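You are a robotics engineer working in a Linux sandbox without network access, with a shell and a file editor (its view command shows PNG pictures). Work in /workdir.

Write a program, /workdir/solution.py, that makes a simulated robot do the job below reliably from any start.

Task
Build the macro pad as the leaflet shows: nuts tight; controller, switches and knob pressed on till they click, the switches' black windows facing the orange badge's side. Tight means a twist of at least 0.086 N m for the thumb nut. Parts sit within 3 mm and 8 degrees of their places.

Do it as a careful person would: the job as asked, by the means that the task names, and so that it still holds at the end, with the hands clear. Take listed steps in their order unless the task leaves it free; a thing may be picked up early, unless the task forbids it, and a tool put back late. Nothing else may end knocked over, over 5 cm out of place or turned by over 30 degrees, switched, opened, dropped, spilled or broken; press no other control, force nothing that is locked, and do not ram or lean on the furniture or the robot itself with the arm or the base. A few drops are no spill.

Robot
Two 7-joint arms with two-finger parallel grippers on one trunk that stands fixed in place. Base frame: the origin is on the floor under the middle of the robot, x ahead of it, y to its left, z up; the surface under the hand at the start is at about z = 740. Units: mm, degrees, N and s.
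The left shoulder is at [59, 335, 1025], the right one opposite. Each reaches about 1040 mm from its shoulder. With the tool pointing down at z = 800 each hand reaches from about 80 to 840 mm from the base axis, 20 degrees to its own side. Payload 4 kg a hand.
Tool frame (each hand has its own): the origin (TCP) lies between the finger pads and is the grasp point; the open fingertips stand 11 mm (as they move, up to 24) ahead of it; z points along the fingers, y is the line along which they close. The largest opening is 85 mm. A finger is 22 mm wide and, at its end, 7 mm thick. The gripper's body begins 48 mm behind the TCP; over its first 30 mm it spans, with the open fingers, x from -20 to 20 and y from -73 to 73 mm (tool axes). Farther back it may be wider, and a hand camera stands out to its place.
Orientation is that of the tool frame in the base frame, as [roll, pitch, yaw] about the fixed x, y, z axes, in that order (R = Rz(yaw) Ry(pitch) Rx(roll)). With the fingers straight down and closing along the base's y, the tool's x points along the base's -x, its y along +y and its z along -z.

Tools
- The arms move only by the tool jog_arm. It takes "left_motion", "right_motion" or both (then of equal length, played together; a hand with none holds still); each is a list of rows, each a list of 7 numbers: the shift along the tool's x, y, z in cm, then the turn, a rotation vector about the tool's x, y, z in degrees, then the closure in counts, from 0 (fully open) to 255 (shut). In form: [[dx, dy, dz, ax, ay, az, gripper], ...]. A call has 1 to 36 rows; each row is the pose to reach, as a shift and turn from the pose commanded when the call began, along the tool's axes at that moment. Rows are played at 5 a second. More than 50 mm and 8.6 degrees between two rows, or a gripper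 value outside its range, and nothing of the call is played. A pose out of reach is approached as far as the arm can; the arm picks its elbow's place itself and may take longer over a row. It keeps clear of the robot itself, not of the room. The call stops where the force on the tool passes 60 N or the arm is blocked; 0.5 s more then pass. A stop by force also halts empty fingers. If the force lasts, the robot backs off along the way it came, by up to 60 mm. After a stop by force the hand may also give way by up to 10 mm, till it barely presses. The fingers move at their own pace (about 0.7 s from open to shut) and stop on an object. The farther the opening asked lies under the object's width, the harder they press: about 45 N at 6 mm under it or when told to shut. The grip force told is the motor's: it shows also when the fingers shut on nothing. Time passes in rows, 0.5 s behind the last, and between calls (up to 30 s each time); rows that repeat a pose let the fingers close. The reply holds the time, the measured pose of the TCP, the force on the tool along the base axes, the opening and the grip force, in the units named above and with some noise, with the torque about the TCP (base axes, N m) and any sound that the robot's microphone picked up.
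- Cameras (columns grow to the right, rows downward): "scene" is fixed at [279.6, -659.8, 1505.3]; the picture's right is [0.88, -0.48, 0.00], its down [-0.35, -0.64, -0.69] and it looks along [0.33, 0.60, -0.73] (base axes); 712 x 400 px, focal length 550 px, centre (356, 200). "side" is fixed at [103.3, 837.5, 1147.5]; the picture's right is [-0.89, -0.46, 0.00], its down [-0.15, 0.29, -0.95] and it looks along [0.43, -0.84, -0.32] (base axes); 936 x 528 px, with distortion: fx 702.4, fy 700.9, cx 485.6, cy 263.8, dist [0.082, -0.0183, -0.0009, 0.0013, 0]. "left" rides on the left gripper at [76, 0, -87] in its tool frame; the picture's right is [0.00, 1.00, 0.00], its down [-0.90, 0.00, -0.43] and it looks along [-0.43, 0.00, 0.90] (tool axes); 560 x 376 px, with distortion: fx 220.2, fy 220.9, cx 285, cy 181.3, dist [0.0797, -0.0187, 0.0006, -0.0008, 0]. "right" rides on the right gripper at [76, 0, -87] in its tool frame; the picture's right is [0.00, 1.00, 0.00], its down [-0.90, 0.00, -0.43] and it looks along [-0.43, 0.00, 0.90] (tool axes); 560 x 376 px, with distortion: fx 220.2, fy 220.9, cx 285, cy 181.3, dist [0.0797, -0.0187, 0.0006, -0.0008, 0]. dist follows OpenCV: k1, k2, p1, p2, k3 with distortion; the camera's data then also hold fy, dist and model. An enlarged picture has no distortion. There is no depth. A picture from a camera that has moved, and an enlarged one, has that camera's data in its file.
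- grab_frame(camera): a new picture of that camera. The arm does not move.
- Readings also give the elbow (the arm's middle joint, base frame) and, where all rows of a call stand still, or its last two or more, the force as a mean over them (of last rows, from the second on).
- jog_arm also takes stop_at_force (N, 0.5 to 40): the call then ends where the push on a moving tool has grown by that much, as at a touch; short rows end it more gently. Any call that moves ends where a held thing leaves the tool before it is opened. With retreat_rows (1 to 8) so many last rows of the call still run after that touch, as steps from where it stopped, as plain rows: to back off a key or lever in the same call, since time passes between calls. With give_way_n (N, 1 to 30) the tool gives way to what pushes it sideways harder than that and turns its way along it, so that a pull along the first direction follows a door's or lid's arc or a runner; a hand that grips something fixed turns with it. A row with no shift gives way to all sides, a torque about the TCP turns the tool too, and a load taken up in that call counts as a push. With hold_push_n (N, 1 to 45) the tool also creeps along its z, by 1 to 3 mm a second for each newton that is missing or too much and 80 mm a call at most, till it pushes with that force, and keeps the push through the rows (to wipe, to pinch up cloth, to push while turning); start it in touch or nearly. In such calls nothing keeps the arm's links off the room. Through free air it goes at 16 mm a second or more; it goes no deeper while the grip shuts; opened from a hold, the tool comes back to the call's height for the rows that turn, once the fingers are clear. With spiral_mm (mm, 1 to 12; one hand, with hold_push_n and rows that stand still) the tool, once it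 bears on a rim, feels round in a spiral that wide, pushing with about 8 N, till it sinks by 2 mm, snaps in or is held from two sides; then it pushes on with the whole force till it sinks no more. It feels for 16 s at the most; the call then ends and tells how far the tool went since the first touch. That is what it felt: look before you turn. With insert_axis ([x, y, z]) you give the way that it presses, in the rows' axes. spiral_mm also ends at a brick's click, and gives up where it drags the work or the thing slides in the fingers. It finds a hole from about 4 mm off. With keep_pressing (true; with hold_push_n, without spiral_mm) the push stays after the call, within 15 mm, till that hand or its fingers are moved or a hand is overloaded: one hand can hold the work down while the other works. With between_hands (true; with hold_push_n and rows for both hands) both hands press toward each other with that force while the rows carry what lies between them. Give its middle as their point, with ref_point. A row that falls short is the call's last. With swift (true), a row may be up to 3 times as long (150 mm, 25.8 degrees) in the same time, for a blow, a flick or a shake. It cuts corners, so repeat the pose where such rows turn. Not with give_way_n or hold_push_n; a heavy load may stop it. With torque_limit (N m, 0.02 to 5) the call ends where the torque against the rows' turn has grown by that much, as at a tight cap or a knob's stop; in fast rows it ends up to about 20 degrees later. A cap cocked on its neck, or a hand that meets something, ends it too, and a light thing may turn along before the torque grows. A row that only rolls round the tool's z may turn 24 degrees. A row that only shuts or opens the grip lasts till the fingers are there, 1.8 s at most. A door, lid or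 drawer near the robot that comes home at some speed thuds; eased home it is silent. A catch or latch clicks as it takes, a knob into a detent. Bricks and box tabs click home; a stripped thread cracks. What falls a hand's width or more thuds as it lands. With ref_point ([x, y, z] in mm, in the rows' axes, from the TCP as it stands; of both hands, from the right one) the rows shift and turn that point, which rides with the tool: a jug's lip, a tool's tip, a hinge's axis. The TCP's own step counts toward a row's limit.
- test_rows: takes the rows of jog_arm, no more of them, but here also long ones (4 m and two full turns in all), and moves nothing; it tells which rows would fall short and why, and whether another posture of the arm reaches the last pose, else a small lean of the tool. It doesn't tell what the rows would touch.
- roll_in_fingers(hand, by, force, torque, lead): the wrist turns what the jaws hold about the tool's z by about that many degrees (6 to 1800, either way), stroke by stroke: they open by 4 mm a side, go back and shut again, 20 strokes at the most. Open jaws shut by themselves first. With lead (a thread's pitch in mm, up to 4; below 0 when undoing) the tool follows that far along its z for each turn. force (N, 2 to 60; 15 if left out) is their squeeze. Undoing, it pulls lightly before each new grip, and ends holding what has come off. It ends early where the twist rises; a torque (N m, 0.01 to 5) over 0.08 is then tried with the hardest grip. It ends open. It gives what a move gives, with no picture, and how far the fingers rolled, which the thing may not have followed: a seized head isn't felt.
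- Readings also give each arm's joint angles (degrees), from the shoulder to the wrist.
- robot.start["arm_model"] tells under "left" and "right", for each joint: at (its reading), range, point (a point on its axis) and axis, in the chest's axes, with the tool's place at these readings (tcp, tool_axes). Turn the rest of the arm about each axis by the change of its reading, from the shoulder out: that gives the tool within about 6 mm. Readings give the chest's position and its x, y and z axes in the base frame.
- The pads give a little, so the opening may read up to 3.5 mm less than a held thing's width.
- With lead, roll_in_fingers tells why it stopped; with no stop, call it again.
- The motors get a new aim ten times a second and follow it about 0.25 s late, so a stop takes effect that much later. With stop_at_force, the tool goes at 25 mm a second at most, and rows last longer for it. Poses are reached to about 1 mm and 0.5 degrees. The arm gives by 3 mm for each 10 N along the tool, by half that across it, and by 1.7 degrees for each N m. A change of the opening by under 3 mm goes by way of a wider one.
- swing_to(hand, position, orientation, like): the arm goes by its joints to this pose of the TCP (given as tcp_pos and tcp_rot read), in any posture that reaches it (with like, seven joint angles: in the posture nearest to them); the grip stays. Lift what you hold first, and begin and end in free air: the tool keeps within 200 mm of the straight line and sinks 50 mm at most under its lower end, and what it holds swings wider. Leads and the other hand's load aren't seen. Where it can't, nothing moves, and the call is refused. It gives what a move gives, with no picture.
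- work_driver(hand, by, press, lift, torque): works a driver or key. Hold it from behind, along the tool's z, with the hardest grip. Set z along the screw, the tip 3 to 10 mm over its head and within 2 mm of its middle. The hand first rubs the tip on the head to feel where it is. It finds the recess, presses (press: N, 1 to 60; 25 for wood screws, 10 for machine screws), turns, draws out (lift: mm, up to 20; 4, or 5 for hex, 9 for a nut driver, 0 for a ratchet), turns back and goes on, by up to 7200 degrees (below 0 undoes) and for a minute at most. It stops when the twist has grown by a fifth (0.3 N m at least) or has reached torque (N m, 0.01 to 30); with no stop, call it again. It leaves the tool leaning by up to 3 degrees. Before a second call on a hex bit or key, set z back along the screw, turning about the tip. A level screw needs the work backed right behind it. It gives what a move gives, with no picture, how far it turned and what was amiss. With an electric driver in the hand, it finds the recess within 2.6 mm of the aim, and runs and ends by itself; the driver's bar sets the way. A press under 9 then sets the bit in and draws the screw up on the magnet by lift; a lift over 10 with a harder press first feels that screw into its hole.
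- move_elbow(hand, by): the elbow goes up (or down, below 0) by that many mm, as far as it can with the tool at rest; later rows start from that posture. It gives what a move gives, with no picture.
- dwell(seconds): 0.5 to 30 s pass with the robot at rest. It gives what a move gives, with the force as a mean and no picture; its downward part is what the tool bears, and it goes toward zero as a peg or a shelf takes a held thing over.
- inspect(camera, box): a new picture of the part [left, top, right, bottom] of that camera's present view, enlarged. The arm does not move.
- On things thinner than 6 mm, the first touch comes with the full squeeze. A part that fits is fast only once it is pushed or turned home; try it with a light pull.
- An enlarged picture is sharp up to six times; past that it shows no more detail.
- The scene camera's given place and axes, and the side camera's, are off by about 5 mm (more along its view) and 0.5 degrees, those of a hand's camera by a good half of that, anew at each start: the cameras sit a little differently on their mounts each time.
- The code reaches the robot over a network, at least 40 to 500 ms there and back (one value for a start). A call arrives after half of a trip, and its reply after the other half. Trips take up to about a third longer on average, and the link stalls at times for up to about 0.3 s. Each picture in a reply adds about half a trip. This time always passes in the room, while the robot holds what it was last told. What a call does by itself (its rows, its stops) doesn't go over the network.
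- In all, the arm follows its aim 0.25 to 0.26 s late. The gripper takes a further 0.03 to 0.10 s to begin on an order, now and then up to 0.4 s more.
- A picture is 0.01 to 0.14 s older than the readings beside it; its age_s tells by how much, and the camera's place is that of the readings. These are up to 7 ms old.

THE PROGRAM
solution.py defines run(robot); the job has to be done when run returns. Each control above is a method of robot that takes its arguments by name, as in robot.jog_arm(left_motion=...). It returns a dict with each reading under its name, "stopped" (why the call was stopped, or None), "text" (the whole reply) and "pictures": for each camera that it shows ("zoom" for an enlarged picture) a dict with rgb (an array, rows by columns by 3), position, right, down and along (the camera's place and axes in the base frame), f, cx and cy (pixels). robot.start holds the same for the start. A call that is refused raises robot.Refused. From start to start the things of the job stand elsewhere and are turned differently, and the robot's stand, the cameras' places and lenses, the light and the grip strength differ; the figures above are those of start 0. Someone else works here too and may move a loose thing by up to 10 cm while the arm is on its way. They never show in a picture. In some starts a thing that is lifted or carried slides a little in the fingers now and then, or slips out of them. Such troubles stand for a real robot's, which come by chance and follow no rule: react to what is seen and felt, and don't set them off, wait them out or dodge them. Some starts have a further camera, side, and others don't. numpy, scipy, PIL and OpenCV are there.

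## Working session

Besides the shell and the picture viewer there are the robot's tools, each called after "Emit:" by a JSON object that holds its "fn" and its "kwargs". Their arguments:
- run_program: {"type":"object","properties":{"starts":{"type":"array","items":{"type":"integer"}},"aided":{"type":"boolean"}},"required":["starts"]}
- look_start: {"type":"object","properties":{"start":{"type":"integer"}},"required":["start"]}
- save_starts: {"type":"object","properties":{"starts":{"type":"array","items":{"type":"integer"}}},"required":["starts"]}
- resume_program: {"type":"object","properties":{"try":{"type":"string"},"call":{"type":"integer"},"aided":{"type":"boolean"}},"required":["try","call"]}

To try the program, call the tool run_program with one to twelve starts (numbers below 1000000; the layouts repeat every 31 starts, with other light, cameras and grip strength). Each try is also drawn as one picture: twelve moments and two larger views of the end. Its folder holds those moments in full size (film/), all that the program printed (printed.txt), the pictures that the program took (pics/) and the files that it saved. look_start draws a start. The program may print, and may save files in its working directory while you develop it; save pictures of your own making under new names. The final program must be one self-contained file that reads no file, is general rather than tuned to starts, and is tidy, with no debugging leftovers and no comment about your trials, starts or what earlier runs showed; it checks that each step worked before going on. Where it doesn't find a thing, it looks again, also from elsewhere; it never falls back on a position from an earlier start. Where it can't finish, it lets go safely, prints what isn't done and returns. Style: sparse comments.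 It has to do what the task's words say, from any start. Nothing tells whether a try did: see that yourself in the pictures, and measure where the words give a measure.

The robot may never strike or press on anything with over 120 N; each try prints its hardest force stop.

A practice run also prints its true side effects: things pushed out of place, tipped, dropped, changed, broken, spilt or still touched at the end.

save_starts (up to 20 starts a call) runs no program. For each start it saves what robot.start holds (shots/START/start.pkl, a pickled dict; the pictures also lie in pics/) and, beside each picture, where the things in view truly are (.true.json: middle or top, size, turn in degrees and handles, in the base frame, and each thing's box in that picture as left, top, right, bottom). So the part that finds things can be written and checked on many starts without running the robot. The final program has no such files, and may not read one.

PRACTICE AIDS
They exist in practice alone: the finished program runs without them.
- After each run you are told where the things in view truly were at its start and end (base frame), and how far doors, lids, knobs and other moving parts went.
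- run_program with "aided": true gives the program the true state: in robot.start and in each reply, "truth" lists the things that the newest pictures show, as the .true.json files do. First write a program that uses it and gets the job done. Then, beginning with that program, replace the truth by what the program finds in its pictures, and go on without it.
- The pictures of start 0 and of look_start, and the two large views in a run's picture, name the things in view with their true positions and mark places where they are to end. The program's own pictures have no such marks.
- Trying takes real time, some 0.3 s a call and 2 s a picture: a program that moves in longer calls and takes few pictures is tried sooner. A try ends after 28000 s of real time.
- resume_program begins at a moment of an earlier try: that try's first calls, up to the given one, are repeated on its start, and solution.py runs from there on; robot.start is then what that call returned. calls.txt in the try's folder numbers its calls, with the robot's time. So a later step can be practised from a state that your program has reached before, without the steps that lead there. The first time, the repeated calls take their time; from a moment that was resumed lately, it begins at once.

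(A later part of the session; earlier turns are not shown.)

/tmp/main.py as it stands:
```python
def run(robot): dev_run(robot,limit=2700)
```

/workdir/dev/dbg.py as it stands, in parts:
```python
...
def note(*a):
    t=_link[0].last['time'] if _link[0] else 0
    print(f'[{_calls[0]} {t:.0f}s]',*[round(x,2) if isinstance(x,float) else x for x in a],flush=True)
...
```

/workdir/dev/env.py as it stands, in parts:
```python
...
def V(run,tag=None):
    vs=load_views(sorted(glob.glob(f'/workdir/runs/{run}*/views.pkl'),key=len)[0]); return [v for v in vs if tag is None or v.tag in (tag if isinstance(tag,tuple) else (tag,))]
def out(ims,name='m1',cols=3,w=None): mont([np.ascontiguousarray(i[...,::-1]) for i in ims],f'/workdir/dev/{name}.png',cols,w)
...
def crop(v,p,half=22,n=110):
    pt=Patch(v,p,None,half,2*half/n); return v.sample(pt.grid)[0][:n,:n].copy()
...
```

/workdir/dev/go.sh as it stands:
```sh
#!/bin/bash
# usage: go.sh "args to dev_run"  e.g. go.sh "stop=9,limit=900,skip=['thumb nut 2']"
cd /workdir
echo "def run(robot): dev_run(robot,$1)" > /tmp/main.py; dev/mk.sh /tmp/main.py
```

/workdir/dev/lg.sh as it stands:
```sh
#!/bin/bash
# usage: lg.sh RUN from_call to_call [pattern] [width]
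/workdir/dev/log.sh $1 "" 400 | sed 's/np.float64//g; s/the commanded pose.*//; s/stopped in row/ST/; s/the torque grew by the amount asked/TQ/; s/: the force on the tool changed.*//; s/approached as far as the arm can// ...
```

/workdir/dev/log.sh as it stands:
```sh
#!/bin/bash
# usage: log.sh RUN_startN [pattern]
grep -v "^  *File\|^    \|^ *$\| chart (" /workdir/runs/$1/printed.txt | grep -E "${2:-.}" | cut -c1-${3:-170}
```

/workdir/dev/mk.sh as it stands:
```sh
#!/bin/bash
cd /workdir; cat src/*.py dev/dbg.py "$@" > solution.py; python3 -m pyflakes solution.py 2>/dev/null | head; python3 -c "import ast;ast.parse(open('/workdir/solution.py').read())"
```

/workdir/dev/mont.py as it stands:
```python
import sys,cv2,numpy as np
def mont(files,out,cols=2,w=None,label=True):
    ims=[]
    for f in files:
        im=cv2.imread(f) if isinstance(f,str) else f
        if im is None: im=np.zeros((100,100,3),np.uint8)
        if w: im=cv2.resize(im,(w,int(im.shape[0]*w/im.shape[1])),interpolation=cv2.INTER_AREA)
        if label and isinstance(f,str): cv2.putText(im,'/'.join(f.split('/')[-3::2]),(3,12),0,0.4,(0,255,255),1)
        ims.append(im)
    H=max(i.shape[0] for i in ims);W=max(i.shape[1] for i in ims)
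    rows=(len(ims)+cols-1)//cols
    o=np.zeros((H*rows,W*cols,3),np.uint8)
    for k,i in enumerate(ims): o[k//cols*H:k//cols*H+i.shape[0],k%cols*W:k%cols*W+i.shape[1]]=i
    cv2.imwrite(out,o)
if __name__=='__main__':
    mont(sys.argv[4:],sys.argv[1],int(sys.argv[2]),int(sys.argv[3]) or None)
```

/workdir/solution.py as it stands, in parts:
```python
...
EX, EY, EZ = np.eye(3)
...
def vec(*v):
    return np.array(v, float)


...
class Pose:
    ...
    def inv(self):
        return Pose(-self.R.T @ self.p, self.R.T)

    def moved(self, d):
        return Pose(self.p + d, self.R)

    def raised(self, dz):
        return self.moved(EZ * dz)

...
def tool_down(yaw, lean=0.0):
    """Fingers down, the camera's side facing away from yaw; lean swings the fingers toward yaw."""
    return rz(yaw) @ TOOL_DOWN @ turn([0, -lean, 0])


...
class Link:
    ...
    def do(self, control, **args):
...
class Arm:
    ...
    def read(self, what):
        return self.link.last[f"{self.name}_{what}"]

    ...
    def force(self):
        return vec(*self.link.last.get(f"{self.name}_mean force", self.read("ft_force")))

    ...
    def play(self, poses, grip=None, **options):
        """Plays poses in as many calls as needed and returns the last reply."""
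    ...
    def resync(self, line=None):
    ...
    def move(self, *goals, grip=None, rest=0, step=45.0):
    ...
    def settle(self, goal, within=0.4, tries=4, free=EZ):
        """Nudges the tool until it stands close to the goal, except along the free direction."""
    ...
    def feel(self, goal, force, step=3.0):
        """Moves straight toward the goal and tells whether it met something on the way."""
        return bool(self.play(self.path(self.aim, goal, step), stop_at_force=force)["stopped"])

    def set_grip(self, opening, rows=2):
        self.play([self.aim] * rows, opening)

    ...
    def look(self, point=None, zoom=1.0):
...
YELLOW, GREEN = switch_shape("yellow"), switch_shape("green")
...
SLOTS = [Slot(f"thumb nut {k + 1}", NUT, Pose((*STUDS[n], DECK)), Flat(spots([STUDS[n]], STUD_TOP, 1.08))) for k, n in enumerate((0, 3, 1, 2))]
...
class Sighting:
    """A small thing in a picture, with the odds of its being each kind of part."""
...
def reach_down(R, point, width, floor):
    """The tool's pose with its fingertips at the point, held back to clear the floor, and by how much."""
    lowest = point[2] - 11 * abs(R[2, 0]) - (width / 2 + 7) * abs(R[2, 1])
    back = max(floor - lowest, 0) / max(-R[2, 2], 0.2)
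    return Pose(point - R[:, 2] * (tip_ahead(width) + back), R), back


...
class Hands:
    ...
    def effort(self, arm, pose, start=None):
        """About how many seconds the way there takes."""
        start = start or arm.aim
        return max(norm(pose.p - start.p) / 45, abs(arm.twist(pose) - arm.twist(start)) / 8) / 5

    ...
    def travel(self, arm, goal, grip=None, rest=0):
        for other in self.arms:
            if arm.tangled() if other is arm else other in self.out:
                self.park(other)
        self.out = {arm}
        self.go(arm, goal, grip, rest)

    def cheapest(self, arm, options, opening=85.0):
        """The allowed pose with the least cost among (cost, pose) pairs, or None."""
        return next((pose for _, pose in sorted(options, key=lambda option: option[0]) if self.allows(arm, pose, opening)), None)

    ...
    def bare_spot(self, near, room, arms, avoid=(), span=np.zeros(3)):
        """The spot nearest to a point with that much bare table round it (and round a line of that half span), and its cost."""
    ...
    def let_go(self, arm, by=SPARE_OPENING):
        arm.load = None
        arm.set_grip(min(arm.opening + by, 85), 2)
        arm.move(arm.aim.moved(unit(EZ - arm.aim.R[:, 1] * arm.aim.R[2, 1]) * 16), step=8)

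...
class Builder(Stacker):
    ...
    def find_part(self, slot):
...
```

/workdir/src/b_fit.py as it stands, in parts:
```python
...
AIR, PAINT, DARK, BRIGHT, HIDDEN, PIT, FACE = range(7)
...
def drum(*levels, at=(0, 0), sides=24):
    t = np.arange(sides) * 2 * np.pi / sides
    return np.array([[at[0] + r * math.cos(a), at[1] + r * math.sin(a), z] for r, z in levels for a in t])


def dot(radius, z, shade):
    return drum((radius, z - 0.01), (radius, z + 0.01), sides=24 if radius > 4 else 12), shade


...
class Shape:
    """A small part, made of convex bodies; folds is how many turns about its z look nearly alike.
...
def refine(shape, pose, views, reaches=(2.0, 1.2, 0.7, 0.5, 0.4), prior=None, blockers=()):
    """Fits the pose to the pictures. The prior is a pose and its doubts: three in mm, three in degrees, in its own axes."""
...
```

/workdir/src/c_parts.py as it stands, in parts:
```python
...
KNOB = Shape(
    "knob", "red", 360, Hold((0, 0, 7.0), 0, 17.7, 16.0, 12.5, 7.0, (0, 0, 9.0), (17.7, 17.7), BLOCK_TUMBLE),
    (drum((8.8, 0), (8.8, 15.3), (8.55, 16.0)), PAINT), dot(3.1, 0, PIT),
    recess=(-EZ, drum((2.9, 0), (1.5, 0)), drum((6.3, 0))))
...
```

```bash
cd /workdir && cat >> dev/dbg.py <<'E'

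def grip_test(job):
    for arm in job.arms:
        spot=job.bare_spot(vec(480,60*arm.side,0),55,[arm])[0]
        start=Pose(spot+EZ*40,tool_down(arm.side*20))
        job.travel(arm,start,grip=0); arm.feel(start.raised(-40),3,4)
        for d in (EX,EY):
            arm.play([arm.aim]*8,hold_push_n=10); arm.resync()
            arm.play([arm.aim.moved(d*k) for k in list(range(2,24,2))+[22]*3],hold_push_n=10,keep_pressing=True)
            note('DRAG',arm.name,arm.force,arm.read('ft_force')); arm.resync()
        arm.move(arm.aim.raised(30))
    slot=SLOTS[-2]; job.wanted=YELLOW
    ways=[(0,3.0,11.3,10),(90,3.0,12.6,10),(0,1.5,12.4,10),(0,3.0,11.3,2),(90,1.5,13.4,10),(0,3.0,11.3,10),(0,6.4,4,10),(0,2.0,12,4)]
    k=0
    for _ in range(24):
        if k>=16: break
        try:
            arm,pose,above=job.find_part(slot)
            if pose.tilt>35: continue
            closing,z,width,under=ways[k%len(ways)]
            tools=[reach_down(pose.R@tool_down(closing+w),pose((0,0,z)),width,job.table)[0] for w in (0,180)]
            tool=job.cheapest(arm,[(job.effort(arm,t),t) for t in tools],22)
            if tool is None: continue
            k+=1
            back=-tool.R[:,2]
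            job.travel(arm,tool.moved(back*27),21,rest=1)
            met=arm.feel(tool,3.5,4.5)
            if not met: arm.settle(tool,.6,3,tool.R[:,1])
            z0=tool.inv()(arm.pose.p)
            arm.set_grip(max(width-under,0),3); o=[arm.opening]; z1=tool.inv()(arm.pose.p); F=arm.read('grip_force'); f=arm.force@tool.R
            arm.move(arm.aim.moved(back*14),step=7); o.append(arm.opening)
            for _ in range(2):
                job.link.do('dwell',seconds=4); o.append(arm.opening)
            v=arm.look(arm.pose((0,0,24)),4.5)
            note('GRIP',arm.name,ways[(k-1)%len(ways)],'tilt',round(pose.tilt),'met',met,'z',z0[2],z1[2],'F',F,'Fz',f[2],'o',o,'view',v.n)
            arm.feel(tool,2.5,4); job.let_go(arm)
            job.chart.sightings.append(Sighting(vec(*pose.p[:2],job.table+10),{YELLOW:1.0-.02*k},0,20))
        except Setback as e: note('TROUBLE',e); arm.resync()
E
dev/go.sh "stop=4,after=grip_test,limit=1100" && python3 -c "import ast;ast.parse(open('/workdir/solution.py').read())"
```

```text
(no output)
```

Emit:
{"fn": "run_program", "kwargs": {"starts": [7,38,9,3]}}

```text
start 7: the program ran to its end; ended at 664 s after 314 calls; force stops 0; side effects: none; picture: runs/031_start7/film.png
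truly, at the start (base frame, mm): steel base middle [694.0, 30.0, 754.0], turned 61.0 degrees; bottom frame middle [770.0, 256.0, 754.0], turned -89.0 degrees; pad circuit board middle [572.0, 3.0, 750.0], turned 84.0 degrees; spacer frame middle [600.0, 254.0, 754.0], turned -89.0 degrees; switch plate middle [855.0, 257.0, 753.0], turned -89.0 degrees; thumb nut middle [650.0, -233.0, 749.0], turned -103.0 degrees; thumb nut middle [502.0, 120.0, 745.0], turned -152.0 degrees; thumb nut middle [356.0, -106.0, 745.0], turned -147.0 degrees; thumb nut middle [692.0, -92.0, 745.0], turned 41.0 degrees; plug-in controller middle [435.0, -6.0, 746.0], turned 155.0 degrees; pad switch middle [688.0, -247.0, 751.0], turned 52.0 degrees; pad switch middle [717.0, -145.0, 751.0], turned 98.0 degrees; pad switch middle [494.0, -61.0, 747.0], turned -180.0 degrees; pad switch middle [503.0, -206.0, 755.0], turned 81.0 degrees; pad switch middle [643.0, -159.0, 751.0], turned 6.0 degrees; pad switch middle [479.0, 74.0, 747.0], turned -35.0 degrees
truly, at the end (base frame, mm): steel base middle [411.0, 113.0, 754.0], turned 61.0 degrees; bottom frame middle [770.0, 256.0, 754.0], turned -89.0 degrees; pad circuit board middle [572.0, 3.0, 750.0], turned 84.0 degrees; spacer frame middle [600.0, 254.0, 754.0], turned -89.0 degrees; switch plate middle [855.0, 257.0, 753.0], turned -89.0 degrees; thumb nut middle [650.0, -233.0, 749.0], turned -103.0 degrees; thumb nut middle [502.0, 120.0, 745.0], turned -152.0 degrees; thumb nut middle [356.0, -106.0, 745.0], turned -147.0 degrees; thumb nut middle [692.0, -92.0, 745.0], turned 41.0 degrees; plug-in controller middle [435.0, -6.0, 746.0], turned 155.0 degrees; pad switch middle [702.0, -246.0, 751.0], turned -171.0 degrees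; pad switch middle [717.0, -145.0, 751.0], turned 98.0 degrees; pad switch middle [501.0, -98.0, 748.0], turned -177.0 degrees; pad switch middle [509.0, -207.0, 755.0], turned 83.0 degrees; pad switch middle [643.0, -159.0, 751.0], turned 6.0 degrees; pad switch middle [479.0, 74.0, 747.0], turned -35.0 degrees
, 'yellow switch')] <[ 680.38 -395.57  746.43] tilt 118.1 yaw 135.9> views 70
[286 604s] examined [ 726.56 -139.26  749.8 ] [(np.float64(0.93), 'yellow switch')] <[ 717.16 -145.05  752.1 ] tilt 0.1 yaw 97.6> views 72
[294 624s] GRIP right (0, 6.4, 4, 10) tilt 0 met False z 0.1 0.1 F 34.0 Fz -0.7 o [3.7, 3.7, 3.7, 3.7] view 74
[301 635s] examined [ 717.1  -144.83  749.8 ] [(np.float64(0.98), 'yellow switch')] <[ 716.98 -144.89  751.93] tilt 0.0 yaw 97.9> views 75
[309 654s] GRIP right (0, 2.0, 12, 4) tilt 0 met False z -0.1 -0.1 F 15.0 Fz 0.06 o [12.5, 12.0, 12.0, 12.0] view 77
[314 664s] END

start 38: the program ran to its end; ended at 615 s after 323 calls; force stops 0; side effects: none; picture: runs/031_start38/film.png
truly, at the start (base frame, mm): steel base middle [694.0, 30.0, 754.0], turned 61.0 degrees; bottom frame middle [770.0, 256.0, 754.0], turned -89.0 degrees; pad circuit board middle [572.0, 3.0, 750.0], turned 84.0 degrees; spacer frame middle [600.0, 254.0, 754.0], turned -89.0 degrees; switch plate middle [855.0, 257.0, 753.0], turned -89.0 degrees; thumb nut middle [650.0, -233.0, 749.0], turned -103.0 degrees; thumb nut middle [502.0, 120.0, 745.0], turned -152.0 degrees; thumb nut middle [356.0, -106.0, 745.0], turned -147.0 degrees; thumb nut middle [692.0, -92.0, 745.0], turned 41.0 degrees; plug-in controller middle [435.0, -6.0, 746.0], turned 155.0 degrees; pad switch middle [688.0, -247.0, 751.0], turned 52.0 degrees;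 pad switch middle [717.0, -145.0, 751.0], turned 98.0 degrees; pad switch middle [494.0, -61.0, 747.0], turned -180.0 degrees; pad switch middle [503.0, -206.0, 755.0], turned 81.0 degrees; pad switch middle [643.0, -159.0, 751.0], turned 6.0 degrees; pad switch middle [479.0, 74.0, 747.0], turned -35.0 degrees
truly, at the end (base frame, mm): steel base middle [410.0, 113.0, 754.0], turned 61.0 degrees; bottom frame middle [770.0, 256.0, 754.0], turned -89.0 degrees; pad circuit board middle [572.0, 3.0, 750.0], turned 84.0 degrees; spacer frame middle [600.0, 254.0, 754.0], turned -89.0 degrees; switch plate middle [855.0, 257.0, 753.0], turned -89.0 degrees; thumb nut middle [650.0, -233.0, 749.0], turned -103.0 degrees; thumb nut middle [502.0, 120.0, 745.0], turned -152.0 degrees; thumb nut middle [356.0, -106.0, 745.0], turned -147.0 degrees; thumb nut middle [692.0, -92.0, 745.0], turned 41.0 degrees; plug-in controller middle [435.0, -6.0, 746.0], turned 155.0 degrees; pad switch middle [688.0, -247.0, 751.0], turned 52.0 degrees; pad switch middle [717.0, -145.0, 751.0], turned 98.0 degrees; pad switch middle [494.0, -60.0, 747.0], turned 171.0 degrees; pad switch middle [503.0, -203.0, 755.0], turned 81.0 degrees; pad switch middle [643.0, -159.0, 751.0], turned 6.0 degrees; pad switch middle [479.0, 74.0, 747.0], turned -35.0 degrees
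the held thing left the tool; the commanded pose is now the measured one
[295 558s] examined [ 502.67 -206.57  749.6 ] [(np.float64(0.88), 'yellow switch')] <[ 503.06 -206.31  756.08] tilt 0.1 yaw 81.2> views 70
[304 581s] GRIP right (0, 6.4, 4, 10) tilt 0 met False z 0.08 -0.12 F 37.8 Fz -0.34 o [3.9, 3.9, 3.9, 3.9] view 72
[311 590s] examined [ 502.29 -204.3   749.6 ] [(np.float64(0.98), 'yellow switch')] <[ 502.9  -204.16  755.26] tilt 0.0 yaw 80.5> views 73
[318 606s] GRIP right (0, 2.0, 12, 4) tilt 0 met False z 0.23 -0.07 F 16.2 Fz -0.1 o [13.0, 13.0, 13.0, 13.0] view 75
[323 615s] END

start 9: the program ran to its end; ended at 636 s after 325 calls; force stops 0; side effects: none; picture: runs/031_start9/film.png
truly, at the start (base frame, mm): steel base middle [479.0, -60.0, 754.0], turned 152.0 degrees; bottom frame middle [658.0, 272.0, 754.0], turned -83.0 degrees; pad circuit board middle [574.0, 261.0, 762.0], turned -83.0 degrees; spacer frame middle [489.0, 250.0, 754.0], turned -83.0 degrees; switch plate middle [742.0, 283.0, 753.0], turned -83.0 degrees; thumb nut middle [752.0, -299.0, 749.0], turned 104.0 degrees; thumb nut middle [683.0, 136.0, 745.0], turned 130.0 degrees; thumb nut middle [790.0, -304.0, 747.0], turned -11.0 degrees; thumb nut middle [680.0, -273.0, 749.0], turned -114.0 degrees; plug-in controller middle [669.0, -31.0, 746.0], turned 99.0 degrees; pad switch middle [544.0, -372.0, 748.0], turned 54.0 degrees; pad switch middle [670.0, -76.0, 747.0], turned 11.0 degrees; pad switch middle [466.0, 75.0, 747.0], turned -80.0 degrees; pad switch middle [496.0, -220.0, 747.0], turned 18.0 degrees; pad switch middle [806.0, -347.0, 748.0], turned -69.0 degrees; pad switch middle [471.0, -155.0, 747.0], turned 7.0 degrees
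truly, at the end (base frame, mm): steel base middle [479.0, -60.0, 754.0], turned 152.0 degrees; bottom frame middle [658.0, 272.0, 754.0], turned -83.0 degrees; pad circuit board middle [574.0, 261.0, 762.0], turned -83.0 degrees; spacer frame middle [489.0, 250.0, 754.0], turned -83.0 degrees; switch plate middle [742.0, 283.0, 753.0], turned -83.0 degrees; thumb nut middle [752.0, -299.0, 749.0], turned 104.0 degrees; thumb nut middle [683.0, 136.0, 745.0], turned 130.0 degrees; thumb nut middle [790.0, -304.0, 747.0], turned -11.0 degrees; thumb nut middle [680.0, -273.0, 749.0], turned -114.0 degrees; plug-in controller middle [669.0, -31.0, 746.0], turned 99.0 degrees; pad switch middle [544.0, -372.0, 748.0], turned 54.0 degrees; pad switch middle [670.0, -76.0, 747.0], turned 11.0 degrees; pad switch middle [465.0, 77.0, 747.0], turned -86.0 degrees; pad switch middle [496.0, -220.0, 747.0], turned 18.0 degrees; pad switch middle [806.0, -347.0, 748.0], turned -69.0 degrees; pad switch middle [471.0, -155.0, 747.0], turned 7.0 degrees
1.6] view 67
[294 571s] examined [463.67  77.02 749.7 ] [(np.float64(0.9), 'yellow switch'), (np.float64(0.64), 'thumb nut')] <[463.59  77.93 747.2 ] tilt 28.7 yaw -86.1> views 68
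[302 592s] GRIP right (0, 6.4, 4, 10) tilt 29 met False z 0.5 -0.29 F 18.5 Fz -0.19 o [3.7, 3.7, 3.7, 3.7] view 70
[309 600s] examined [464.11  77.25 749.7 ] [(np.float64(0.95), 'yellow switch'), (np.float64(0.67), 'thumb nut')] <[464.03  78.16 747.  ] tilt 28.9 yaw -85.7> views 71
[319 623s] GRIP right (0, 2.0, 12, 4) tilt 29 met False z -0.34 -0.52 F 12.7 Fz -0.43 o [12.1, 12.1, 12.1, 12.1] view 73
[325 636s] END

start 3: the program ran to its end; ended at 593 s after 316 calls; force stops 0; side effects: none; picture: runs/031_start3/film.png
truly, at the start (base frame, mm): steel base middle [648.0, 78.0, 754.0], turned -177.0 degrees; bottom frame middle [665.0, 344.0, 754.0], turned -106.0 degrees; pad circuit board middle [830.0, 253.0, 758.0], turned -30.0 degrees; spacer frame middle [502.0, 390.0, 754.0], turned -106.0 degrees; switch plate middle [747.0, 321.0, 753.0], turned -106.0 degrees; thumb nut middle [498.0, 164.0, 745.0], turned -88.0 degrees; thumb nut middle [408.0, -135.0, 745.0], turned -67.0 degrees; thumb nut middle [724.0, -13.0, 745.0], turned 163.0 degrees; thumb nut middle [666.0, 0.0, 745.0], turned 71.0 degrees; plug-in controller middle [745.0, -231.0, 750.0], turned -27.0 degrees; pad switch middle [475.0, 116.0, 747.0], turned 91.0 degrees; pad switch middle [445.0, -145.0, 747.0], turned 33.0 degrees; pad switch middle [494.0, 34.0, 747.0], turned -141.0 degrees; pad switch middle [518.0, -146.0, 747.0], turned -141.0 degrees; pad switch middle [530.0, -258.0, 747.0], turned 51.0 degrees; pad switch middle [525.0, -48.0, 747.0], turned -2.0 degrees
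truly, at the end (base frame, mm): steel base middle [398.0, 4.0, 754.0], turned -102.0 degrees; bottom frame middle [665.0, 344.0, 754.0], turned -106.0 degrees; pad circuit board middle [830.0, 253.0, 758.0], turned -30.0 degrees; spacer frame middle [502.0, 390.0, 754.0], turned -106.0 degrees; switch plate middle [747.0, 321.0, 753.0], turned -106.0 degrees; thumb nut middle [498.0, 164.0, 745.0], turned -88.0 degrees; thumb nut middle [408.0, -135.0, 745.0], turned -67.0 degrees; thumb nut middle [724.0, -13.0, 745.0], turned 163.0 degrees; thumb nut middle [666.0, 0.0, 745.0], turned 71.0 degrees; plug-in controller middle [745.0, -231.0, 750.0], turned -27.0 degrees; pad switch middle [488.0, 117.0, 748.0], turned 91.0 degrees; pad switch middle [444.0, -141.0, 747.0], turned 36.0 degrees; pad switch middle [496.0, 31.0, 747.0], turned -143.0 degrees; pad switch middle [517.0, -146.0, 747.0], turned -140.0 degrees; pad switch middle [530.0, -258.0, 747.0], turned 51.0 degrees; pad switch middle [525.0, -48.0, 747.0], turned -2.0 degrees
eld thing left the tool; the commanded pose is now the measured one
[286 536s] examined [ 518.15 -145.96  749.7 ] [(np.float64(0.98), 'yellow switch')] <[ 518.2  -146.13  748.23] tilt 0.1 yaw -140.6> views 70
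[296 557s] GRIP right (0, 6.4, 4, 10) tilt 0 met False z 0.25 -0.15 F 35.8 Fz -0.41 o [4.2, 4.2, 4.2, 4.2] view 72
[303 565s] examined [ 517.8  -146.08  749.7 ] [(np.float64(1.01), 'yellow switch')] <[ 517.65 -146.27  747.15] tilt 0.0 yaw -140.2> views 73
[311 583s] GRIP right (0, 2.0, 12, 4) tilt 0 met False z -0.58 -0.48 F 21.4 Fz 0.02 o [12.0, 12.0, 12.0, 12.0] view 75
[316 593s] END
```

```bash
cd /workdir; for s in 7 38 9 3; do echo == $s; dev/lg.sh 031_start$s 0 999 "DRAG|GRIP|TROUBLE" 170 | sed 's/ met False//; s/view.*//'; done
```

```text
== 7
[72 153s] DRAG left [-6.19 -0.22 10.73] [-6.9, -0.5, 11.4]
[74 159s] DRAG left [-0.46 -5.2 9.99] [0.3, -5.9, 10.5]
[80 176s] DRAG right [-5.43 -0.24 10.17] [-4.7, -0.4, 10.8]
[82 182s] DRAG right [-0.78 -5.05 9.96] [-0.9, -3.8, 10.7]
[92 198s] TROUBLE the right hand did not get there: ST 2 (right hand): the held thing left the tool; 
[104 226s] GRIP right (90, 3.0, 12.6, 10) tilt 0 z 0.47 -0.53 F 31.5 Fz -0.16 o [12.2, 12.2, 12.2, 12.2] 
[118 257s] GRIP right (0, 1.5, 12.4, 10) tilt 0 z -0.06 -2.86 F 25.9 Fz -2.9 o [11.2, 11.2, 11.2, 11.2] 
[134 288s] GRIP right (0, 3.0, 11.3, 2) tilt 0 z -0.4 -0.4 F 7.1 Fz -0.89 o [10.9, 10.9, 10.9, 10.9] 
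[149 320s] GRIP right (90, 1.5, 13.4, 10) tilt 0 z 0.26 0.06 F 34.3 Fz -0.08 o [13.6, 13.6, 13.6, 13.6] 
[161 343s] TROUBLE the right hand did not get there: ST 2 (right hand): the held thing left the tool; 
[179 381s] GRIP right (0, 6.4, 4, 10) tilt 0 z -0.6 -0.7 F 33.6 Fz -0.53 o [4.1, 4.1, 4.1, 4.1] 
[193 409s] GRIP right (0, 2.0, 12, 4) tilt 0 z 0.28 -0.32 F 15.3 Fz -0.11 o [12.5, 12.5, 12.5, 12.5] 
[204 429s] TROUBLE the right hand did not get there: ST 2 (right hand): the held thing left the tool; 
[216 456s] GRIP right (90, 3.0, 12.6, 10) tilt 0 z -0.42 -0.32 F 27.9 Fz -0.19 o [11.9, 11.9, 11.9, 11.9] 
[233 490s] GRIP right (0, 1.5, 12.4, 10) tilt 0 z -0.08 0.02 F 30.6 Fz -0.45 o [12.5, 12.5, 2.8, 2.8] 
[248 519s] GRIP right (0, 3.0, 11.3, 2) tilt 0 z 0.07 -0.23 F 15.0 Fz -0.45 o [11.2, 11.2, 11.2, 11.2] 
[263 555s] GRIP right (90, 1.5, 13.4, 10) tilt 28 z 0.29 0.21 F 36.3 Fz -0.53 o [12.9, 12.9, 12.9, 12.9] 
[274 580s] TROUBLE the right hand did not get there: ST 3 (right hand): the held thing left the tool; 
[294 624s] GRIP right (0, 6.4, 4, 10) tilt 0 z 0.1 0.1 F 34.0 Fz -0.7 o [3.7, 3.7, 3.7, 3.7] 
[309 654s] GRIP right (0, 2.0, 12, 4) tilt 0 z -0.1 -0.1 F 15.0 Fz 0.06 o [12.5, 12.0, 12.0, 12.0] 
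== 38
[72 136s] DRAG left [-5.62 0.01 10.14] [-6.2, 0.0, 9.6]
[74 142s] DRAG left [-0.05 -5.06 9.28] [-0.3, -4.6, 8.6]
[80 156s] DRAG right [-5.42 -0.01 9.59] [-5.0, 0.3, 11.2]
[82 162s] DRAG right [ 0.13 -5.45 9.99] [-0.2, -6.1, 10.4]
[96 186s] GRIP right (0, 3.0, 11.3, 10) tilt 0 z -0.22 -3.52 F 37.7 Fz -4.78 o [4.0, 4.0, 4.0, 4.0] 
[111 215s] GRIP right (90, 3.0, 12.6, 10) tilt 0 z -0.31 -0.21 F 34.1 Fz -0.14 o [12.4, 12.4, 12.4, 12.4] 
[123 234s] TROUBLE the right hand did not get there: ST 2 (right hand): the held thing left the tool; 
[134 256s] GRIP right (0, 3.0, 11.3, 2) tilt 0 z -0.17 -0.07 F 8.6 Fz -0.2 o [11.4, 11.4, 11.4, 11.4] 
[151 290s] GRIP right (90, 1.5, 13.4, 10) tilt 0 z -0.49 -0.19 F 39.6 Fz -0.01 o [13.4, 13.4, 13.4, 13.4] 
[166 318s] GRIP right (0, 3.0, 11.3, 10) tilt 0 z 0.43 -3.87 F 36.9 Fz -4.77 o [3.3, 3.3, 3.3, 3.3] 
[180 343s] GRIP right (0, 6.4, 4, 10) tilt 0 z -0.05 -0.45 F 37.9 Fz -0.72 o [3.9, 3.9, 3.9, 3.9] 
[197 375s] GRIP right (0, 2.0, 12, 4) tilt 29 z -0.81 -0.88 F 18.3 Fz 0.04 o [11.8, 11.8, 11.8, 11.8] 
[211 405s] GRIP right (0, 3.0, 11.3, 10) tilt 29 z -0.08 0.42 F 33.6 Fz -0.94 o [0.0, 0.0, 0.0, 0.0] 
[231 446s] GRIP right (90, 3.0, 12.6, 10) tilt 0 z 0.22 0.22 F 33.8 Fz 0.02 o [12.5, 12.5, 12.5, 12.5] 
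[246 475s] GRIP right (0, 1.5, 12.4, 10) tilt 0 z -0.38 -0.98 F 36.9 Fz -1.43 o [11.9, 4.3, 4.3, 4.3] 
[260 500s] GRIP right (0, 3.0, 11.3, 2) tilt 0 z 0.03 0.03 F 7.9 Fz -0.29 o [11.8, 11.8, 11.8, 11.8] 
[277 531s] GRIP right (90, 1.5, 13.4, 10) tilt 0 z -0.29 -0.19 F 33.4 Fz -0.04 o [13.0, 13.0, 13.0, 13.0] 
[291 553s] TROUBLE the right hand did not get there: ST 2 (right hand): the held thing left the tool; 
[304 581s] GRIP right (0, 6.4, 4, 10) tilt 0 z 0.08 -0.12 F 37.8 Fz -0.34 o [3.9, 3.9, 3.9, 3.9] 
[318 606s] GRIP right (0, 2.0, 12, 4) tilt 0 z 0.23 -0.07 F 16.2 Fz -0.1 o [13.0, 13.0, 13.0, 13.0] 
== 9
[59 107s] DRAG left [-5.43 -0.35 9.83] [-4.9, -0.5, 8.9]
[61 112s] DRAG left [-0.09 -5.51 9.43] [0.1, -6.2, 8.6]
[67 127s] DRAG right [-6.2 -0.58 10.41] [-5.6, -0.7, 11.1]
[69 133s] DRAG right [-0.56 -5.31 9.27] [0.1, -5.1, 9.6]
[83 157s] GRIP right (0, 3.0, 11.3, 10) tilt 0 z -0.27 -1.07 F 21.5 Fz -1.18 o [10.9, 10.9, 10.9, 10.9] 
[98 184s] GRIP right (90, 3.0, 12.6, 10) tilt 0 z -0.18 -1.18 F 16.2 Fz -0.03 o [12.2, 12.2, 12.2, 12.2] 
[115 216s] GRIP right (0, 1.5, 12.4, 10) tilt 30 z 1.25 0.85 F 21.6 Fz -0.8 o [13.0, 13.0, 13.0, 13.0] 
[130 246s] GRIP right (0, 3.0, 11.3, 2) tilt 29 z -0.19 -0.14 F 6.0 Fz -0.1 o [11.9, 11.9, 11.9, 11.9] 
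[146 278s] GRIP right (90, 1.5, 13.4, 10) tilt 28 z -0.59 -0.63 F 19.3 Fz -0.37 o [13.0, 13.0, 13.0, 13.0] 
[162 310s] GRIP right (0, 3.0, 11.3, 10) tilt 29 z -0.31 -0.76 F 21.5 Fz -0.48 o [11.3, 11.3, 11.3, 11.3] 
[178 342s] GRIP right (0, 6.4, 4, 10) tilt 29 z 0.57 0.18 F 18.7 Fz -0.48 o [3.9, 3.9, 3.9, 3.9] 
[195 374s] GRIP right (0, 2.0, 12, 4) tilt 28 z -0.06 -0.06 F 9.8 Fz 0.09 o [12.3, 12.3, 12.3, 12.3] 
[210 404s] GRIP right (0, 3.0, 11.3, 10) tilt 29 z -0.45 -0.34 F 21.9 Fz 0.0 o [11.3, 11.3, 11.3, 11.3] 
[225 436s] GRIP right (90, 3.0, 12.6, 10) tilt 28 z -0.08 -0.27 F 19.4 Fz -0.31 o [12.2, 12.2, 12.2, 12.2] 
[241 469s] GRIP right (0, 1.5, 12.4, 10) tilt 29 z 0.04 0.04 F 21.4 Fz -0.29 o [12.9, 12.9, 12.9, 12.9] 
[256 499s] GRIP right (0, 3.0, 11.3, 2) tilt 28 z 0.26 -0.01 F 5.7 Fz -0.48 o [11.5, 11.5, 11.5, 11.5] 
[271 529s] GRIP right (90, 1.5, 13.4, 10) tilt 29 z 0.09 -0.09 F 20.7 Fz -0.28 o [13.3, 13.3, 13.3, 13.3] 
[287 562s] GRIP right (0, 3.0, 11.3, 10) tilt 29 z 0.36 0.36 F 21.4 Fz 0.02 o [12.1, 12.1, 12.1, 11.6] 
[302 592s] GRIP right (0, 6.4, 4, 10) tilt 29 z 0.5 -0.29 F 18.5 Fz -0.19 o [3.7, 3.7, 3.7, 3.7] 
[319 623s] GRIP right (0, 2.0, 12, 4) tilt 29 z -0.34 -0.52 F 12.7 Fz -0.43 o [12.1, 12.1, 12.1, 12.1] 
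== 3
[72 136s] DRAG left [-4.21 0. 9.69] [-3.5, 0.4, 10.1]
[74 142s] DRAG left [-0.58 -5.33 9.59] [0.2, -4.6, 9.6]
[80 155s] DRAG right [-5.33 0.16 9.9 ] [-6.2, 1.2, 10.3]
[82 161s] DRAG right [-0.51 -6.06 10.51] [-2.2, -5.3, 10.6]
[94 179s] TROUBLE the right hand did not get there: ST 2 (right hand): the held thing left the tool; 
[105 202s] GRIP right (90, 3.0, 12.6, 10) tilt 0 z 0.12 0.12 F 35.5 Fz -0.03 o [12.6, 12.6, 12.6, 12.6] 
[120 231s] GRIP right (0, 1.5, 12.4, 10) tilt 0 z -0.48 -0.18 F 36.0 Fz -0.19 o [12.2, 12.2, 12.2, 12.2] 
[134 256s] GRIP right (0, 3.0, 11.3, 2) tilt 0 z 0.13 -0.07 F 16.5 Fz -0.1 o [11.7, 11.7, 11.7, 11.7] 
[148 284s] GRIP right (90, 1.5, 13.4, 10) tilt 0 z 0.01 0.01 F 35.5 Fz 0.13 o [13.1, 13.1, 13.1, 13.1] 
[162 311s] GRIP right (0, 3.0, 11.3, 10) tilt 0 z 0.13 -0.37 F 40.3 Fz -0.74 o [11.2, 11.2, 11.2, 11.2] 
[176 337s] GRIP right (0, 6.4, 4, 10) tilt 0 z 0.15 -0.25 F 35.6 Fz -1.1 o [3.9, 3.9, 3.9, 3.9] 
[194 372s] GRIP right (0, 2.0, 12, 4) tilt 0 z 0.23 -0.08 F 24.6 Fz 0.09 o [12.6, 12.6, 12.6, 12.6] 
[211 400s] GRIP right (0, 3.0, 11.3, 10) tilt 0 z 0.53 0.13 F 40.5 Fz -0.62 o [11.6, 11.6, 11.6, 11.6] 
[226 429s] GRIP right (90, 3.0, 12.6, 10) tilt 0 z 0.32 0.32 F 37.8 Fz 0.24 o [12.4, 12.4, 12.4, 12.4] 
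[240 456s] GRIP right (0, 1.5, 12.4, 10) tilt 0 z 0.12 0.42 F 37.5 Fz 0.05 o [12.8, 12.8, 12.8, 12.8] 
[255 483s] GRIP right (0, 3.0, 11.3, 2) tilt 0 z -0.37 -0.27 F 17.0 Fz 0.07 o [11.5, 11.5, 11.5, 11.5] 
[271 512s] GRIP right (90, 1.5, 13.4, 10) tilt 0 z 0.41 0.41 F 34.7 Fz -0.03 o [13.5, 13.5, 13.5, 13.5] 
[282 530s] TROUBLE the right hand did not get there: ST 2 (right hand): the held thing left the tool; 
[296 557s] GRIP right (0, 6.4, 4, 10) tilt 0 z 0.25 -0.15 F 35.8 Fz -0.41 o [4.2, 4.2, 4.2, 4.2] 
[311 583s] GRIP right (0, 2.0, 12, 4) tilt 0 z -0.58 -0.48 F 21.4 Fz 0.02 o [12.0, 12.0, 12.0, 12.0] 
```

```bash
cd /workdir && for r in 030_start9 030_start11 030_start3 028_start13 028_start1 028_start5; do echo == $r; dev/lg.sh $r 0 9999 . 130 | sed -n '/STEP 2[45] knob/,/final check/p' | grep -E "held|marks|pressed|took|SOUND|TROUBLE"; done
cat > dev/heldstat.py <<'E'
import re,sys,glob,numpy as np,collections
np.set_printoptions(precision=1,suppress=True,linewidth=200)
for f in sorted(sum((glob.glob(f'/workdir/runs/{r}_start*/printed.txt') for r in sys.argv[1:]),[])):
    d=collections.defaultdict(list); step=None; fresh=False
    for l in open(f):
        if ' STEP ' in l: step=l.split()[4][:3]
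        if ' grip ' in l: hand=l.split(' grip ')[1][0]; fresh=True
        m=re.search(r'held \[(.*)\] tilt (\S+)',l)
        if m and fresh: d[step.replace('gre','yel')].append(hand+'%.1f'%float(m[1].split()[0])); fresh=False
    print(f.split('/')[3],{k:' '.join(v) for k,v in d.items()})
E
python3 dev/heldstat.py 028 030
```

```text
== 030_start9
[906 1819s] took False -0.21 opening 17.9 force 21.1 off [ 0.02 -0.44 0.31]
[909 1824s] held [-0.59 -0.01 0. ] tilt 0.43 score 0.93 agree 0.99 view 204
[910 1824s] marks [ 0.04 0.13 -0. ] 0.67
[917 1833s] pressed 8 [-0.41 0.58 9.21] [-0.5 0. 0.7]
[924 1842s] pressed 8 [-0.15 -0.16 1.21] [ 0.6 -1.2 1.6]
[925 1843s] SOUND heard: snap
[925 1843s] pressed 16 [-0.66 -0.44 -0.59] [ 0.2 -3.9 12.6]
== 030_start11
[916 1967s] took False -0.51 opening 17.1 force 28.8 off [-0.3 -0.49 0.41]
[919 1971s] held [-0.52 0.07 -0.01] tilt 0.32 score 0.94 agree 0.98 view 201
[920 1971s] marks [-0.16 0. -0. ] 0.58
[927 1982s] pressed 8 [ 0.08 -0.41 9.52] [-0.9 -0.1 -0.2]
[934 1991s] pressed 8 [-0.55 -0.32 1.42] [-1.5 -0.5 0.4]
[935 1993s] SOUND heard: snap
[935 1993s] pressed 16 [-0.71 -0.55 0.12] [-5.4 -1.7 12.8]
== 030_start3
[1006 1988s] took False -0.21 opening 17.3 force 37.6 off [-0.69 -0.67 0.11]
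[1009 1991s] held [-0.28 0.07 0. ] tilt 0.24 score 0.94 agree 0.98 view 281
[1010 1991s] marks [-0.02 -0.02 0. ] 0.66
[1013 1996s] pressed 8 [0. 0.05 9.31] [-1.2 0.8 0.3]
[1016 2000s] pressed 8 [ 0.45 -0.26 9.51] [-0.5 -0.6 1.2]
[1019 2002s] held [-0.02 0.01 0.01] tilt 0.52 score 0.93 agree 0.98 view 283
[1020 2002s] marks [ 0.07 0.03 -0. ] 0.69
[1027 2012s] pressed 8 [0.11 0.29 9.4 ] [0.2 0.6 0.4]
[1033 2019s] pressed 8 [ 0.41 -0.19 9.5 ] [ 0.6 1. -0.5]
[1036 2022s] held [-0. -0.01 0.01] tilt 0.67 score 0.93 agree 0.98 view 285
[1037 2022s] marks [-0.03 -0.09 -0. ] 0.46
[1044 2032s] pressed 8 [-0.35 0.44 1.19] [ 0.3 -0.1 1. ]
[1045 2034s] SOUND heard: snap | ST 5 (left hand)
[1045 2034s] pressed 16 [-0.66 0.4 -0.01] [0. 0.1 0.8]
== 028_start13
[926 1879s] took False -0.69 opening 17.2 force 40.7 off [0.43 0.98 0.08]
[939 1904s] took False -0.52 opening 16.9 force 40.8 off [0.27 1.03 0.33]
[951 1926s] took False 0.01 opening 18.3 force 41.1 off [-0.67 -0.17 0.6 ]
[967 1958s] took False -0.83 opening 17.9 force 41.1 off [-0.41 -0.57 0.43]
[969 1961s] SLIP ST 7 (right hand): the held thing left the tool; 
[969 1961s] TROUBLE the knob slipped out of the fingers
[1006 2018s] took False -0.11 opening 17.5 force 34.6 off [-0.07 0.66 -0.59]
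[1009 2022s] held [0.18 0.01 0.03] tilt 0.94 score 0.89 agree 0.98 view 248
[1010 2022s] marks [ 0.12 0.06 -0. ] 0.78
[1017 2033s] pressed 8 [-0.13 0. 1.78] [0.1 0.7 0.5]
[1018 2035s] SOUND heard: snap | ST 4 (left hand)
[1018 2035s] pressed 16 [-0.13 0. 0.38] [-1. -0.9 -0.1]
== 028_start1
[789 1620s] took False -0.19 opening 18.1 force 24.9 off [-0.68 0.87 -0.89]
[801 1644s] took False 0.88 opening 17.3 force 24.7 off [-0.25 -0.79 -0.76]
[813 1668s] took False -0.19 opening 17.3 force 24.5 off [-0.19 0.36 -0.14]
[825 1690s] took False -0.24 opening 17.5 force 24.9 off [ 0.22 -0.13 -0.25]
[838 1715s] took False 0.19 opening 17.7 force 22.3 off [ 0.2 -0.06 -0.09]
[841 1718s] held [-0.41 0.13 0.01] tilt 0.98 score 0.9 agree 0.98 view 188
[842 1718s] marks [-0.11 0.07 0. ] 0.66
[849 1729s] pressed 8 [-0.11 0.22 1.2 ] [ 0.1 -1. 0.8]
[850 1730s] SOUND heard: snap
[850 1730s] pressed 16 [ 0.29 0.42 -1.4 ] [-3.6 -3.9 10.7]
== 028_start5
[1029 1947s] took False 0.31 opening 18.2 force 23.6 off [ 0.05 -0.73 -0.39]
[1042 1972s] took False -0.58 opening 18.0 force 23.9 off [0.67 0.67 0.17]
[1054 1993s] took False -0.59 opening 17.3 force 23.8 off [0.46 1.16 0.42]
[1066 2014s] took False -0.32 opening 17.3 force 23.6 off [-0.03 0.14 -0.18]
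[1079 2035s] took False 0.29 opening 18.2 force 21.5 off [ 0.38 0.18 -0.49]
[1082 2040s] held [-0.14 -0. 0. ] tilt 0.42 score 0.87 agree 0.98 view 251
[1083 2040s] marks [-0.04 0.09 0. ] 0.72
[1090 2048s] pressed 8 [0.35 0.23 9.11] [0.8 0.7 0.5]
[1097 2056s] pressed 8 [ 0.35 -0.63 0.71] [0.2 0.2 1.5]
[1098 2057s] SOUND heard: snap
[1098 2057s] pressed 16 [ 0.64 -0.73 -3.99] [-0.6 3.3 9.6]
028_start1 {'thu': 'l0.3 r-0.6 l-0.0 l0.3', 'con': 'l-0.4', 'yel': 'l-0.1 r0.4 l-0.1 l-0.4 l-0.2 r0.0 r0.1 r-0.1 r-0.0 r0.3', 'kno': 'r-0.4'}
028_start13 {'thu': 'l-0.2 l0.2 r0.0 r-0.2', 'con': 'r-0.6', 'yel': 'r-0.5 r-0.2 r-0.0 r-0.1 r-0.6 r0.2 r0.0 r0.1 r0.2 r0.3', 'kno': 'l0.2'}
028_start5 {'thu': 'l0.4 l0.3 r-0.0 r-0.1', 'con': 'l-0.1', 'yel': 'r-0.1 r0.1 r0.5 l0.2 l0.0 r-0.6 r0.1 r-0.1 r-0.5 l0.2', 'kno': 'l-0.1'}
028_start9 {'thu': 'r-0.0 l-1.2 r0.4 r0.6', 'con': 'r0.1 r-0.1', 'yel': 'r0.2 r0.2 r0.8 l0.6 r0.1 r0.1 r-0.1'}
030_start11 {'thu': 'r-0.1 r0.0 r-1.2 r-0.2', 'con': 'r-0.3', 'yel': 'r-0.1 r-0.1 r-0.0 r-0.3 r-0.2 r-0.5 r0.1 r-0.0 r-0.5 r-0.5', 'kno': 'r-0.5'}
030_start3 {'thu': 'l0.2 l-0.2 l0.2 l-0.4', 'con': 'r-0.5', 'yel': 'r-0.1 r-0.2 l-0.6 l-0.3 r-0.0 r0.1 r-0.3 r-0.1 r-0.4 r0.2 l0.7', 'kno': 'l-0.3'}
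030_start7 {'thu': 'l0.4 l0.7 r-0.2 r1.4 l0.2', 'con': 'l-0.5'}
030_start9 {'thu': 'r-0.1 l-0.2 r0.1 r-0.4', 'con': 'r-0.3', 'yel': 'r0.1 r-0.4 r-0.0 r-0.3 r-0.4 r-0.4 r0.3 r0.2 r-0.3 r0.2', 'kno': 'r-0.6'}
```

```bash
cd /workdir && cat > dev/t.py <<'E'
exec(open('/workdir/dev/env.py').read())
import re
def knob(h,r=8.8): return Shape("knob","red",360,KNOB.hold,(drum((r,0),(r,h-.7),(r-.25,h)),PAINT),dot(3.1,0,PIT))
for run in ('030_start9','030_start11','030_start3','028_start13','028_start1'):
    L=open(f'/workdir/runs/{run}/printed.txt').read()
    tab=float(re.findall(r'table (\S+) mount',L)[-1])
    l=[x for x in L.split('\n') if 'examined' in x and "'knob')" in x.split('[(')[1][:40]][-1]
    p=[float(x) for x in re.search(r'<\[(.*)\] tilt',l)[1].split()]; n=int(l.split()[-1])
    vs=[v for v in V(run) if v.n in (n,n+1,n+2)]
    res=[]
    for h in (15,15.5,16,16.5,17):
        q=Pose(p); q,sc=refine(knob(h),q,vs[:2],(1.5,.8,.5,.3),(q,(2,2,3,.1,.1,.1))); res.append((h,round(q.p[2]-tab,2),round(q.p[2]-tab+h,2),round(sc,2)))
    print(run,tab,p,res)
    if run=='030_start3': out([crop(vs[2],vs[2].tool((0,0,24)),30) if 0 else vs[2].rgb,vs[0].rgb,vs[1].rgb],cols=3,w=560)
E
python3 dev/t.py
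```

```text
030_start9 739.9 [634.59, -462.22, 740.45] [(15, np.float64(1.21), np.float64(16.21), 0.88), (15.5, np.float64(0.98), np.float64(16.48), 0.91), (16, np.float64(0.54), np.float64(16.54), 0.89), (16.5, np.float64(0.01), np.float64(16.51), 0.84), (17, np.float64(-0.49), np.float64(16.51), 0.79)]
030_start11 739.7 [579.58, 24.55, 739.96] [(15, np.float64(1.16), np.float64(16.16), 0.88), (15.5, np.float64(0.75), np.float64(16.25), 0.87), (16, np.float64(0.34), np.float64(16.34), 0.86), (16.5, np.float64(-0.23), np.float64(16.27), 0.82), (17, np.float64(-0.7), np.float64(16.3), 0.77)]
030_start3 739.9 [587.83, -29.51, 739.92] [(15, np.float64(0.82), np.float64(15.82), 0.87), (15.5, np.float64(0.42), np.float64(15.92), 0.89), (16, np.float64(0.01), np.float64(16.01), 0.87), (16.5, np.float64(-0.5), np.float64(16.0), 0.83), (17, np.float64(-1.02), np.float64(15.98), 0.78)]
028_start13 739.7 [483.27, -112.65, 739.44] [(15, np.float64(0.64), np.float64(15.64), 0.84), (15.5, np.float64(0.14), np.float64(15.64), 0.86), (16, np.float64(-0.25), np.float64(15.75), 0.88), (16.5, np.float64(-0.51), np.float64(15.99), 0.84), (17, np.float64(-1.01), np.float64(15.99), 0.79)]
028_start1 739.7 [516.14, -9.4, 739.39] [(15, np.float64(0.09), np.float64(15.09), 0.91), (15.5, np.float64(-0.24), np.float64(15.26), 0.89), (16, np.float64(-0.29), np.float64(15.71), 0.85), (16.5, np.float64(-0.66), np.float64(15.84), 0.83), (17, np.float64(-1.17), np.float64(15.83), 0.79)]
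```

```bash
cd /workdir && head -5 runs/030_start7/calls.txt | cut -c1-200; grep -n -i "force" runs/030_start7/calls.txt | head -3 | cut -c1-200; grep -n "stops so far" runs/030_start7/printed.txt | head -3 | cut -c1-200; dev/lg.sh 030_start11 225 372 . 150 | grep -v "chart"
```

```text
1 2.2 s jog_arm
2 2.6 s inspect
3 3.1 s inspect
4 5.7 s jog_arm
5 6.2 s inspect
304:[1078 2276s]    SLIP stops so far: 1, the hardest at 60 N | stopped in row 2 (right hand): the held t [[362.5, 445.7, 929.9], [529.6, -4.5, 770.7]]
[225 417s] SLIP ST 28 (right hand): the held thing left the tool; 
[225 417s] stroke [ 430.9 -101.6 799.5] [-0.5 0.6 -0.1] 4.4 0.0 -135 ST 28 (right hand): the held thing left the tool; 
[229 431s] tightened 20.5 [ 428. -103.7 798.8] [-7.2 -2.2 17.8] 0.3 60 None
[232 437s] stroke [ 429.6 -102.5 799.5] [ 0. -0.1 2.9] 5.1 0.5 0 ST 2 (right hand): TQ; 
[236 448s] tightened 29.9 [ 430.1 -104.3 792.5] [ 0. -1.3 -4.1] 15.7 60 None
[239 463s] stroke [ 430.7 -104.3 790.6] [ 3.1 -0.3 0. ] 15.8 29.6 0 None
[240 474s] SLIP ST 31 (right hand): the held thing left the tool; 
[240 474s] stroke [ 427. -100.3 798.3] [ 0.6 -0.4 1. ] 4.7 0.1 -52 ST 31 (right hand): the held thing left the tool; 
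[244 487s] tightened 20.1 [ 426.3 -102.8 797.9] [-8.2 -1.8 15.5] 0.0 60 None
[247 494s] stroke [ 425.7 -101.1 797.8] [-1. -0.6 0.2] 4.8 0.1 70 ST 5 (right hand): TQ; 
[251 508s] tightened 20.3 [ 426.8 -102.8 797.4] [-6.9 -1.7 12.5] 0.0 60 None
[254 515s] stroke [ 426.2 -101.5 797.6] [-1.2 -0.3 1. ] 4.8 0.3 65 ST 5 (right hand): TQ; 
[258 528s] tightened 22.5 [ 426.4 -102.9 797.5] [-8. 0.4 12.9] 0.0 60 None
[261 544s] stroke [ 428.9 -100.3 797.1] [-6.9 2.3 15.6] 2.8 1.5 0 None
[267 554s] nut top 1.0
[267 554s] TROUBLE the thumb nut 1 did not come tight
[293 593s] pad <[-1.23 2.77 0.11] tilt 0.0 yaw -2.4> 0.84
[293 593s] stray [-82.64 19.19 27.6 ] {'thumb nut': (7.66)}
[297 600s] examined [427.33 -97.85 767.3 ] [((0.87), 'thumb nut')] <[427.98 -98.26 762.4 ] tilt 0.2 yaw 0.6> views 87
[301 620s] stroke [427.4 -98.8 789.7] [-0.3 0.3 -0.8] 16.1 22.4 -83 ST 29 (right hand): TQ; 
[305 633s] tightened 29.2 [428.9 -98.2 790.6] [0.3 0.9 0.4] 15.4 25 ST 14 (right hand): TQ; 
[306 635s] twist 0.07 
[312 644s] nut top 0.6
[312 644s] STEP 11 thumb nut 2 call 312
[316 651s] examined [ 673.34 -114.6 749.7 ] [((0.94), 'thumb nut')] <[ 673.33 -114.96 739.78] tilt 0.2 yaw 2.0> views 89
[316 651s] grip right final cost 0.0 1.24 lean 0.0 at [0. 0. 5.5] crowd 0.0
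[322 661s] took False 0.23 opening 16.1 force 27.3 off [ 0.03 1.09 -0.23]
[325 664s] held [0. 0.15 0.04] tilt 3.06 score 0.91 agree 0.98 view 91
[326 664s] slot thumb nut 2 <[ 0. -0.35 0.01] tilt 0.0 yaw 0.2> 0.89 view 92
[326 664s] marks [-0.12 -0.18 0. ] 0.79
[333 675s] nut at 3 True [-0.5 0.65 4.3 ]
[335 687s] stroke [ 595.4 -100.2 795.6] [-2.9 -0.9 2.2] 16.1 28.2 1 None
[336 698s] stroke [596.2 -99.3 794. ] [ 2.5 -0.5 -0.2] 15.5 27.5 0 None
[337 710s] stroke [595.5 -98.6 793.6] [-0.9 1.3 1.9] 16.0 28.2 0 None
[338 722s] stroke [595.7 -99.5 791.4] [ 1.2 -0.1 -1.4] 15.5 26.9 0 None
[339 733s] stroke [ 595. -100.6 792.4] [-3.3 -0.3 1.2] 15.9 27.2 0 None
[340 745s] stroke [595.5 -99.9 792. ] [ 0.5 -0.6 0.3] 15.9 27.9 0 None
[341 756s] stroke [595.3 -99.3 792. ] [-3.3 -1.3 1. ] 15.6 27.3 1 None
[342 760s] stroke [ 595.7 -101.7 791.7] [ 0.9 -2.3 -0.1] 15.6 26.8 135 ST 7 (right hand): TQ; 
[346 771s] SLIP ST 15 (right hand): the held thing left the tool; 
[346 771s] tightened 23.0 [ 597.9 -100.6 796.6] [-0.1 0.1 0.6] 0.1 25 ST 15 (right hand): the held thing left the tool; 
[349 776s] stroke [ 596.5 -100.8 791.8] [ 0.6 0.8 -0.2] 15.8 27.4 0 ST 2 (right hand): TQ; 
[353 785s] tightened 30.5 [ 596.9 -100.9 791.8] [ 1.6 -0.1 0.4] 15.9 18 ST 11 (right hand): TQ; 
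[354 787s] twist 0.07 
[360 798s] nut top 0.4
[360 798s] STEP 12 thumb nut 3 call 360
[364 805s] examined [ 465. -358.84 749.7 ] [((0.93), 'thumb nut')] <[ 465.2 -359.11 739.82] tilt 0.2 yaw 1.8> views 93
[364 805s] grip right final cost 0.0 1.79 lean 0.0 at [0. 0. 5.5] crowd 0.0
[367 812s] took False -0.37 opening 5.3 force 0.0 off [-0.12 0.23 0.57]
[369 814s] TROUBLE the fingers did not get the thumb nut
```

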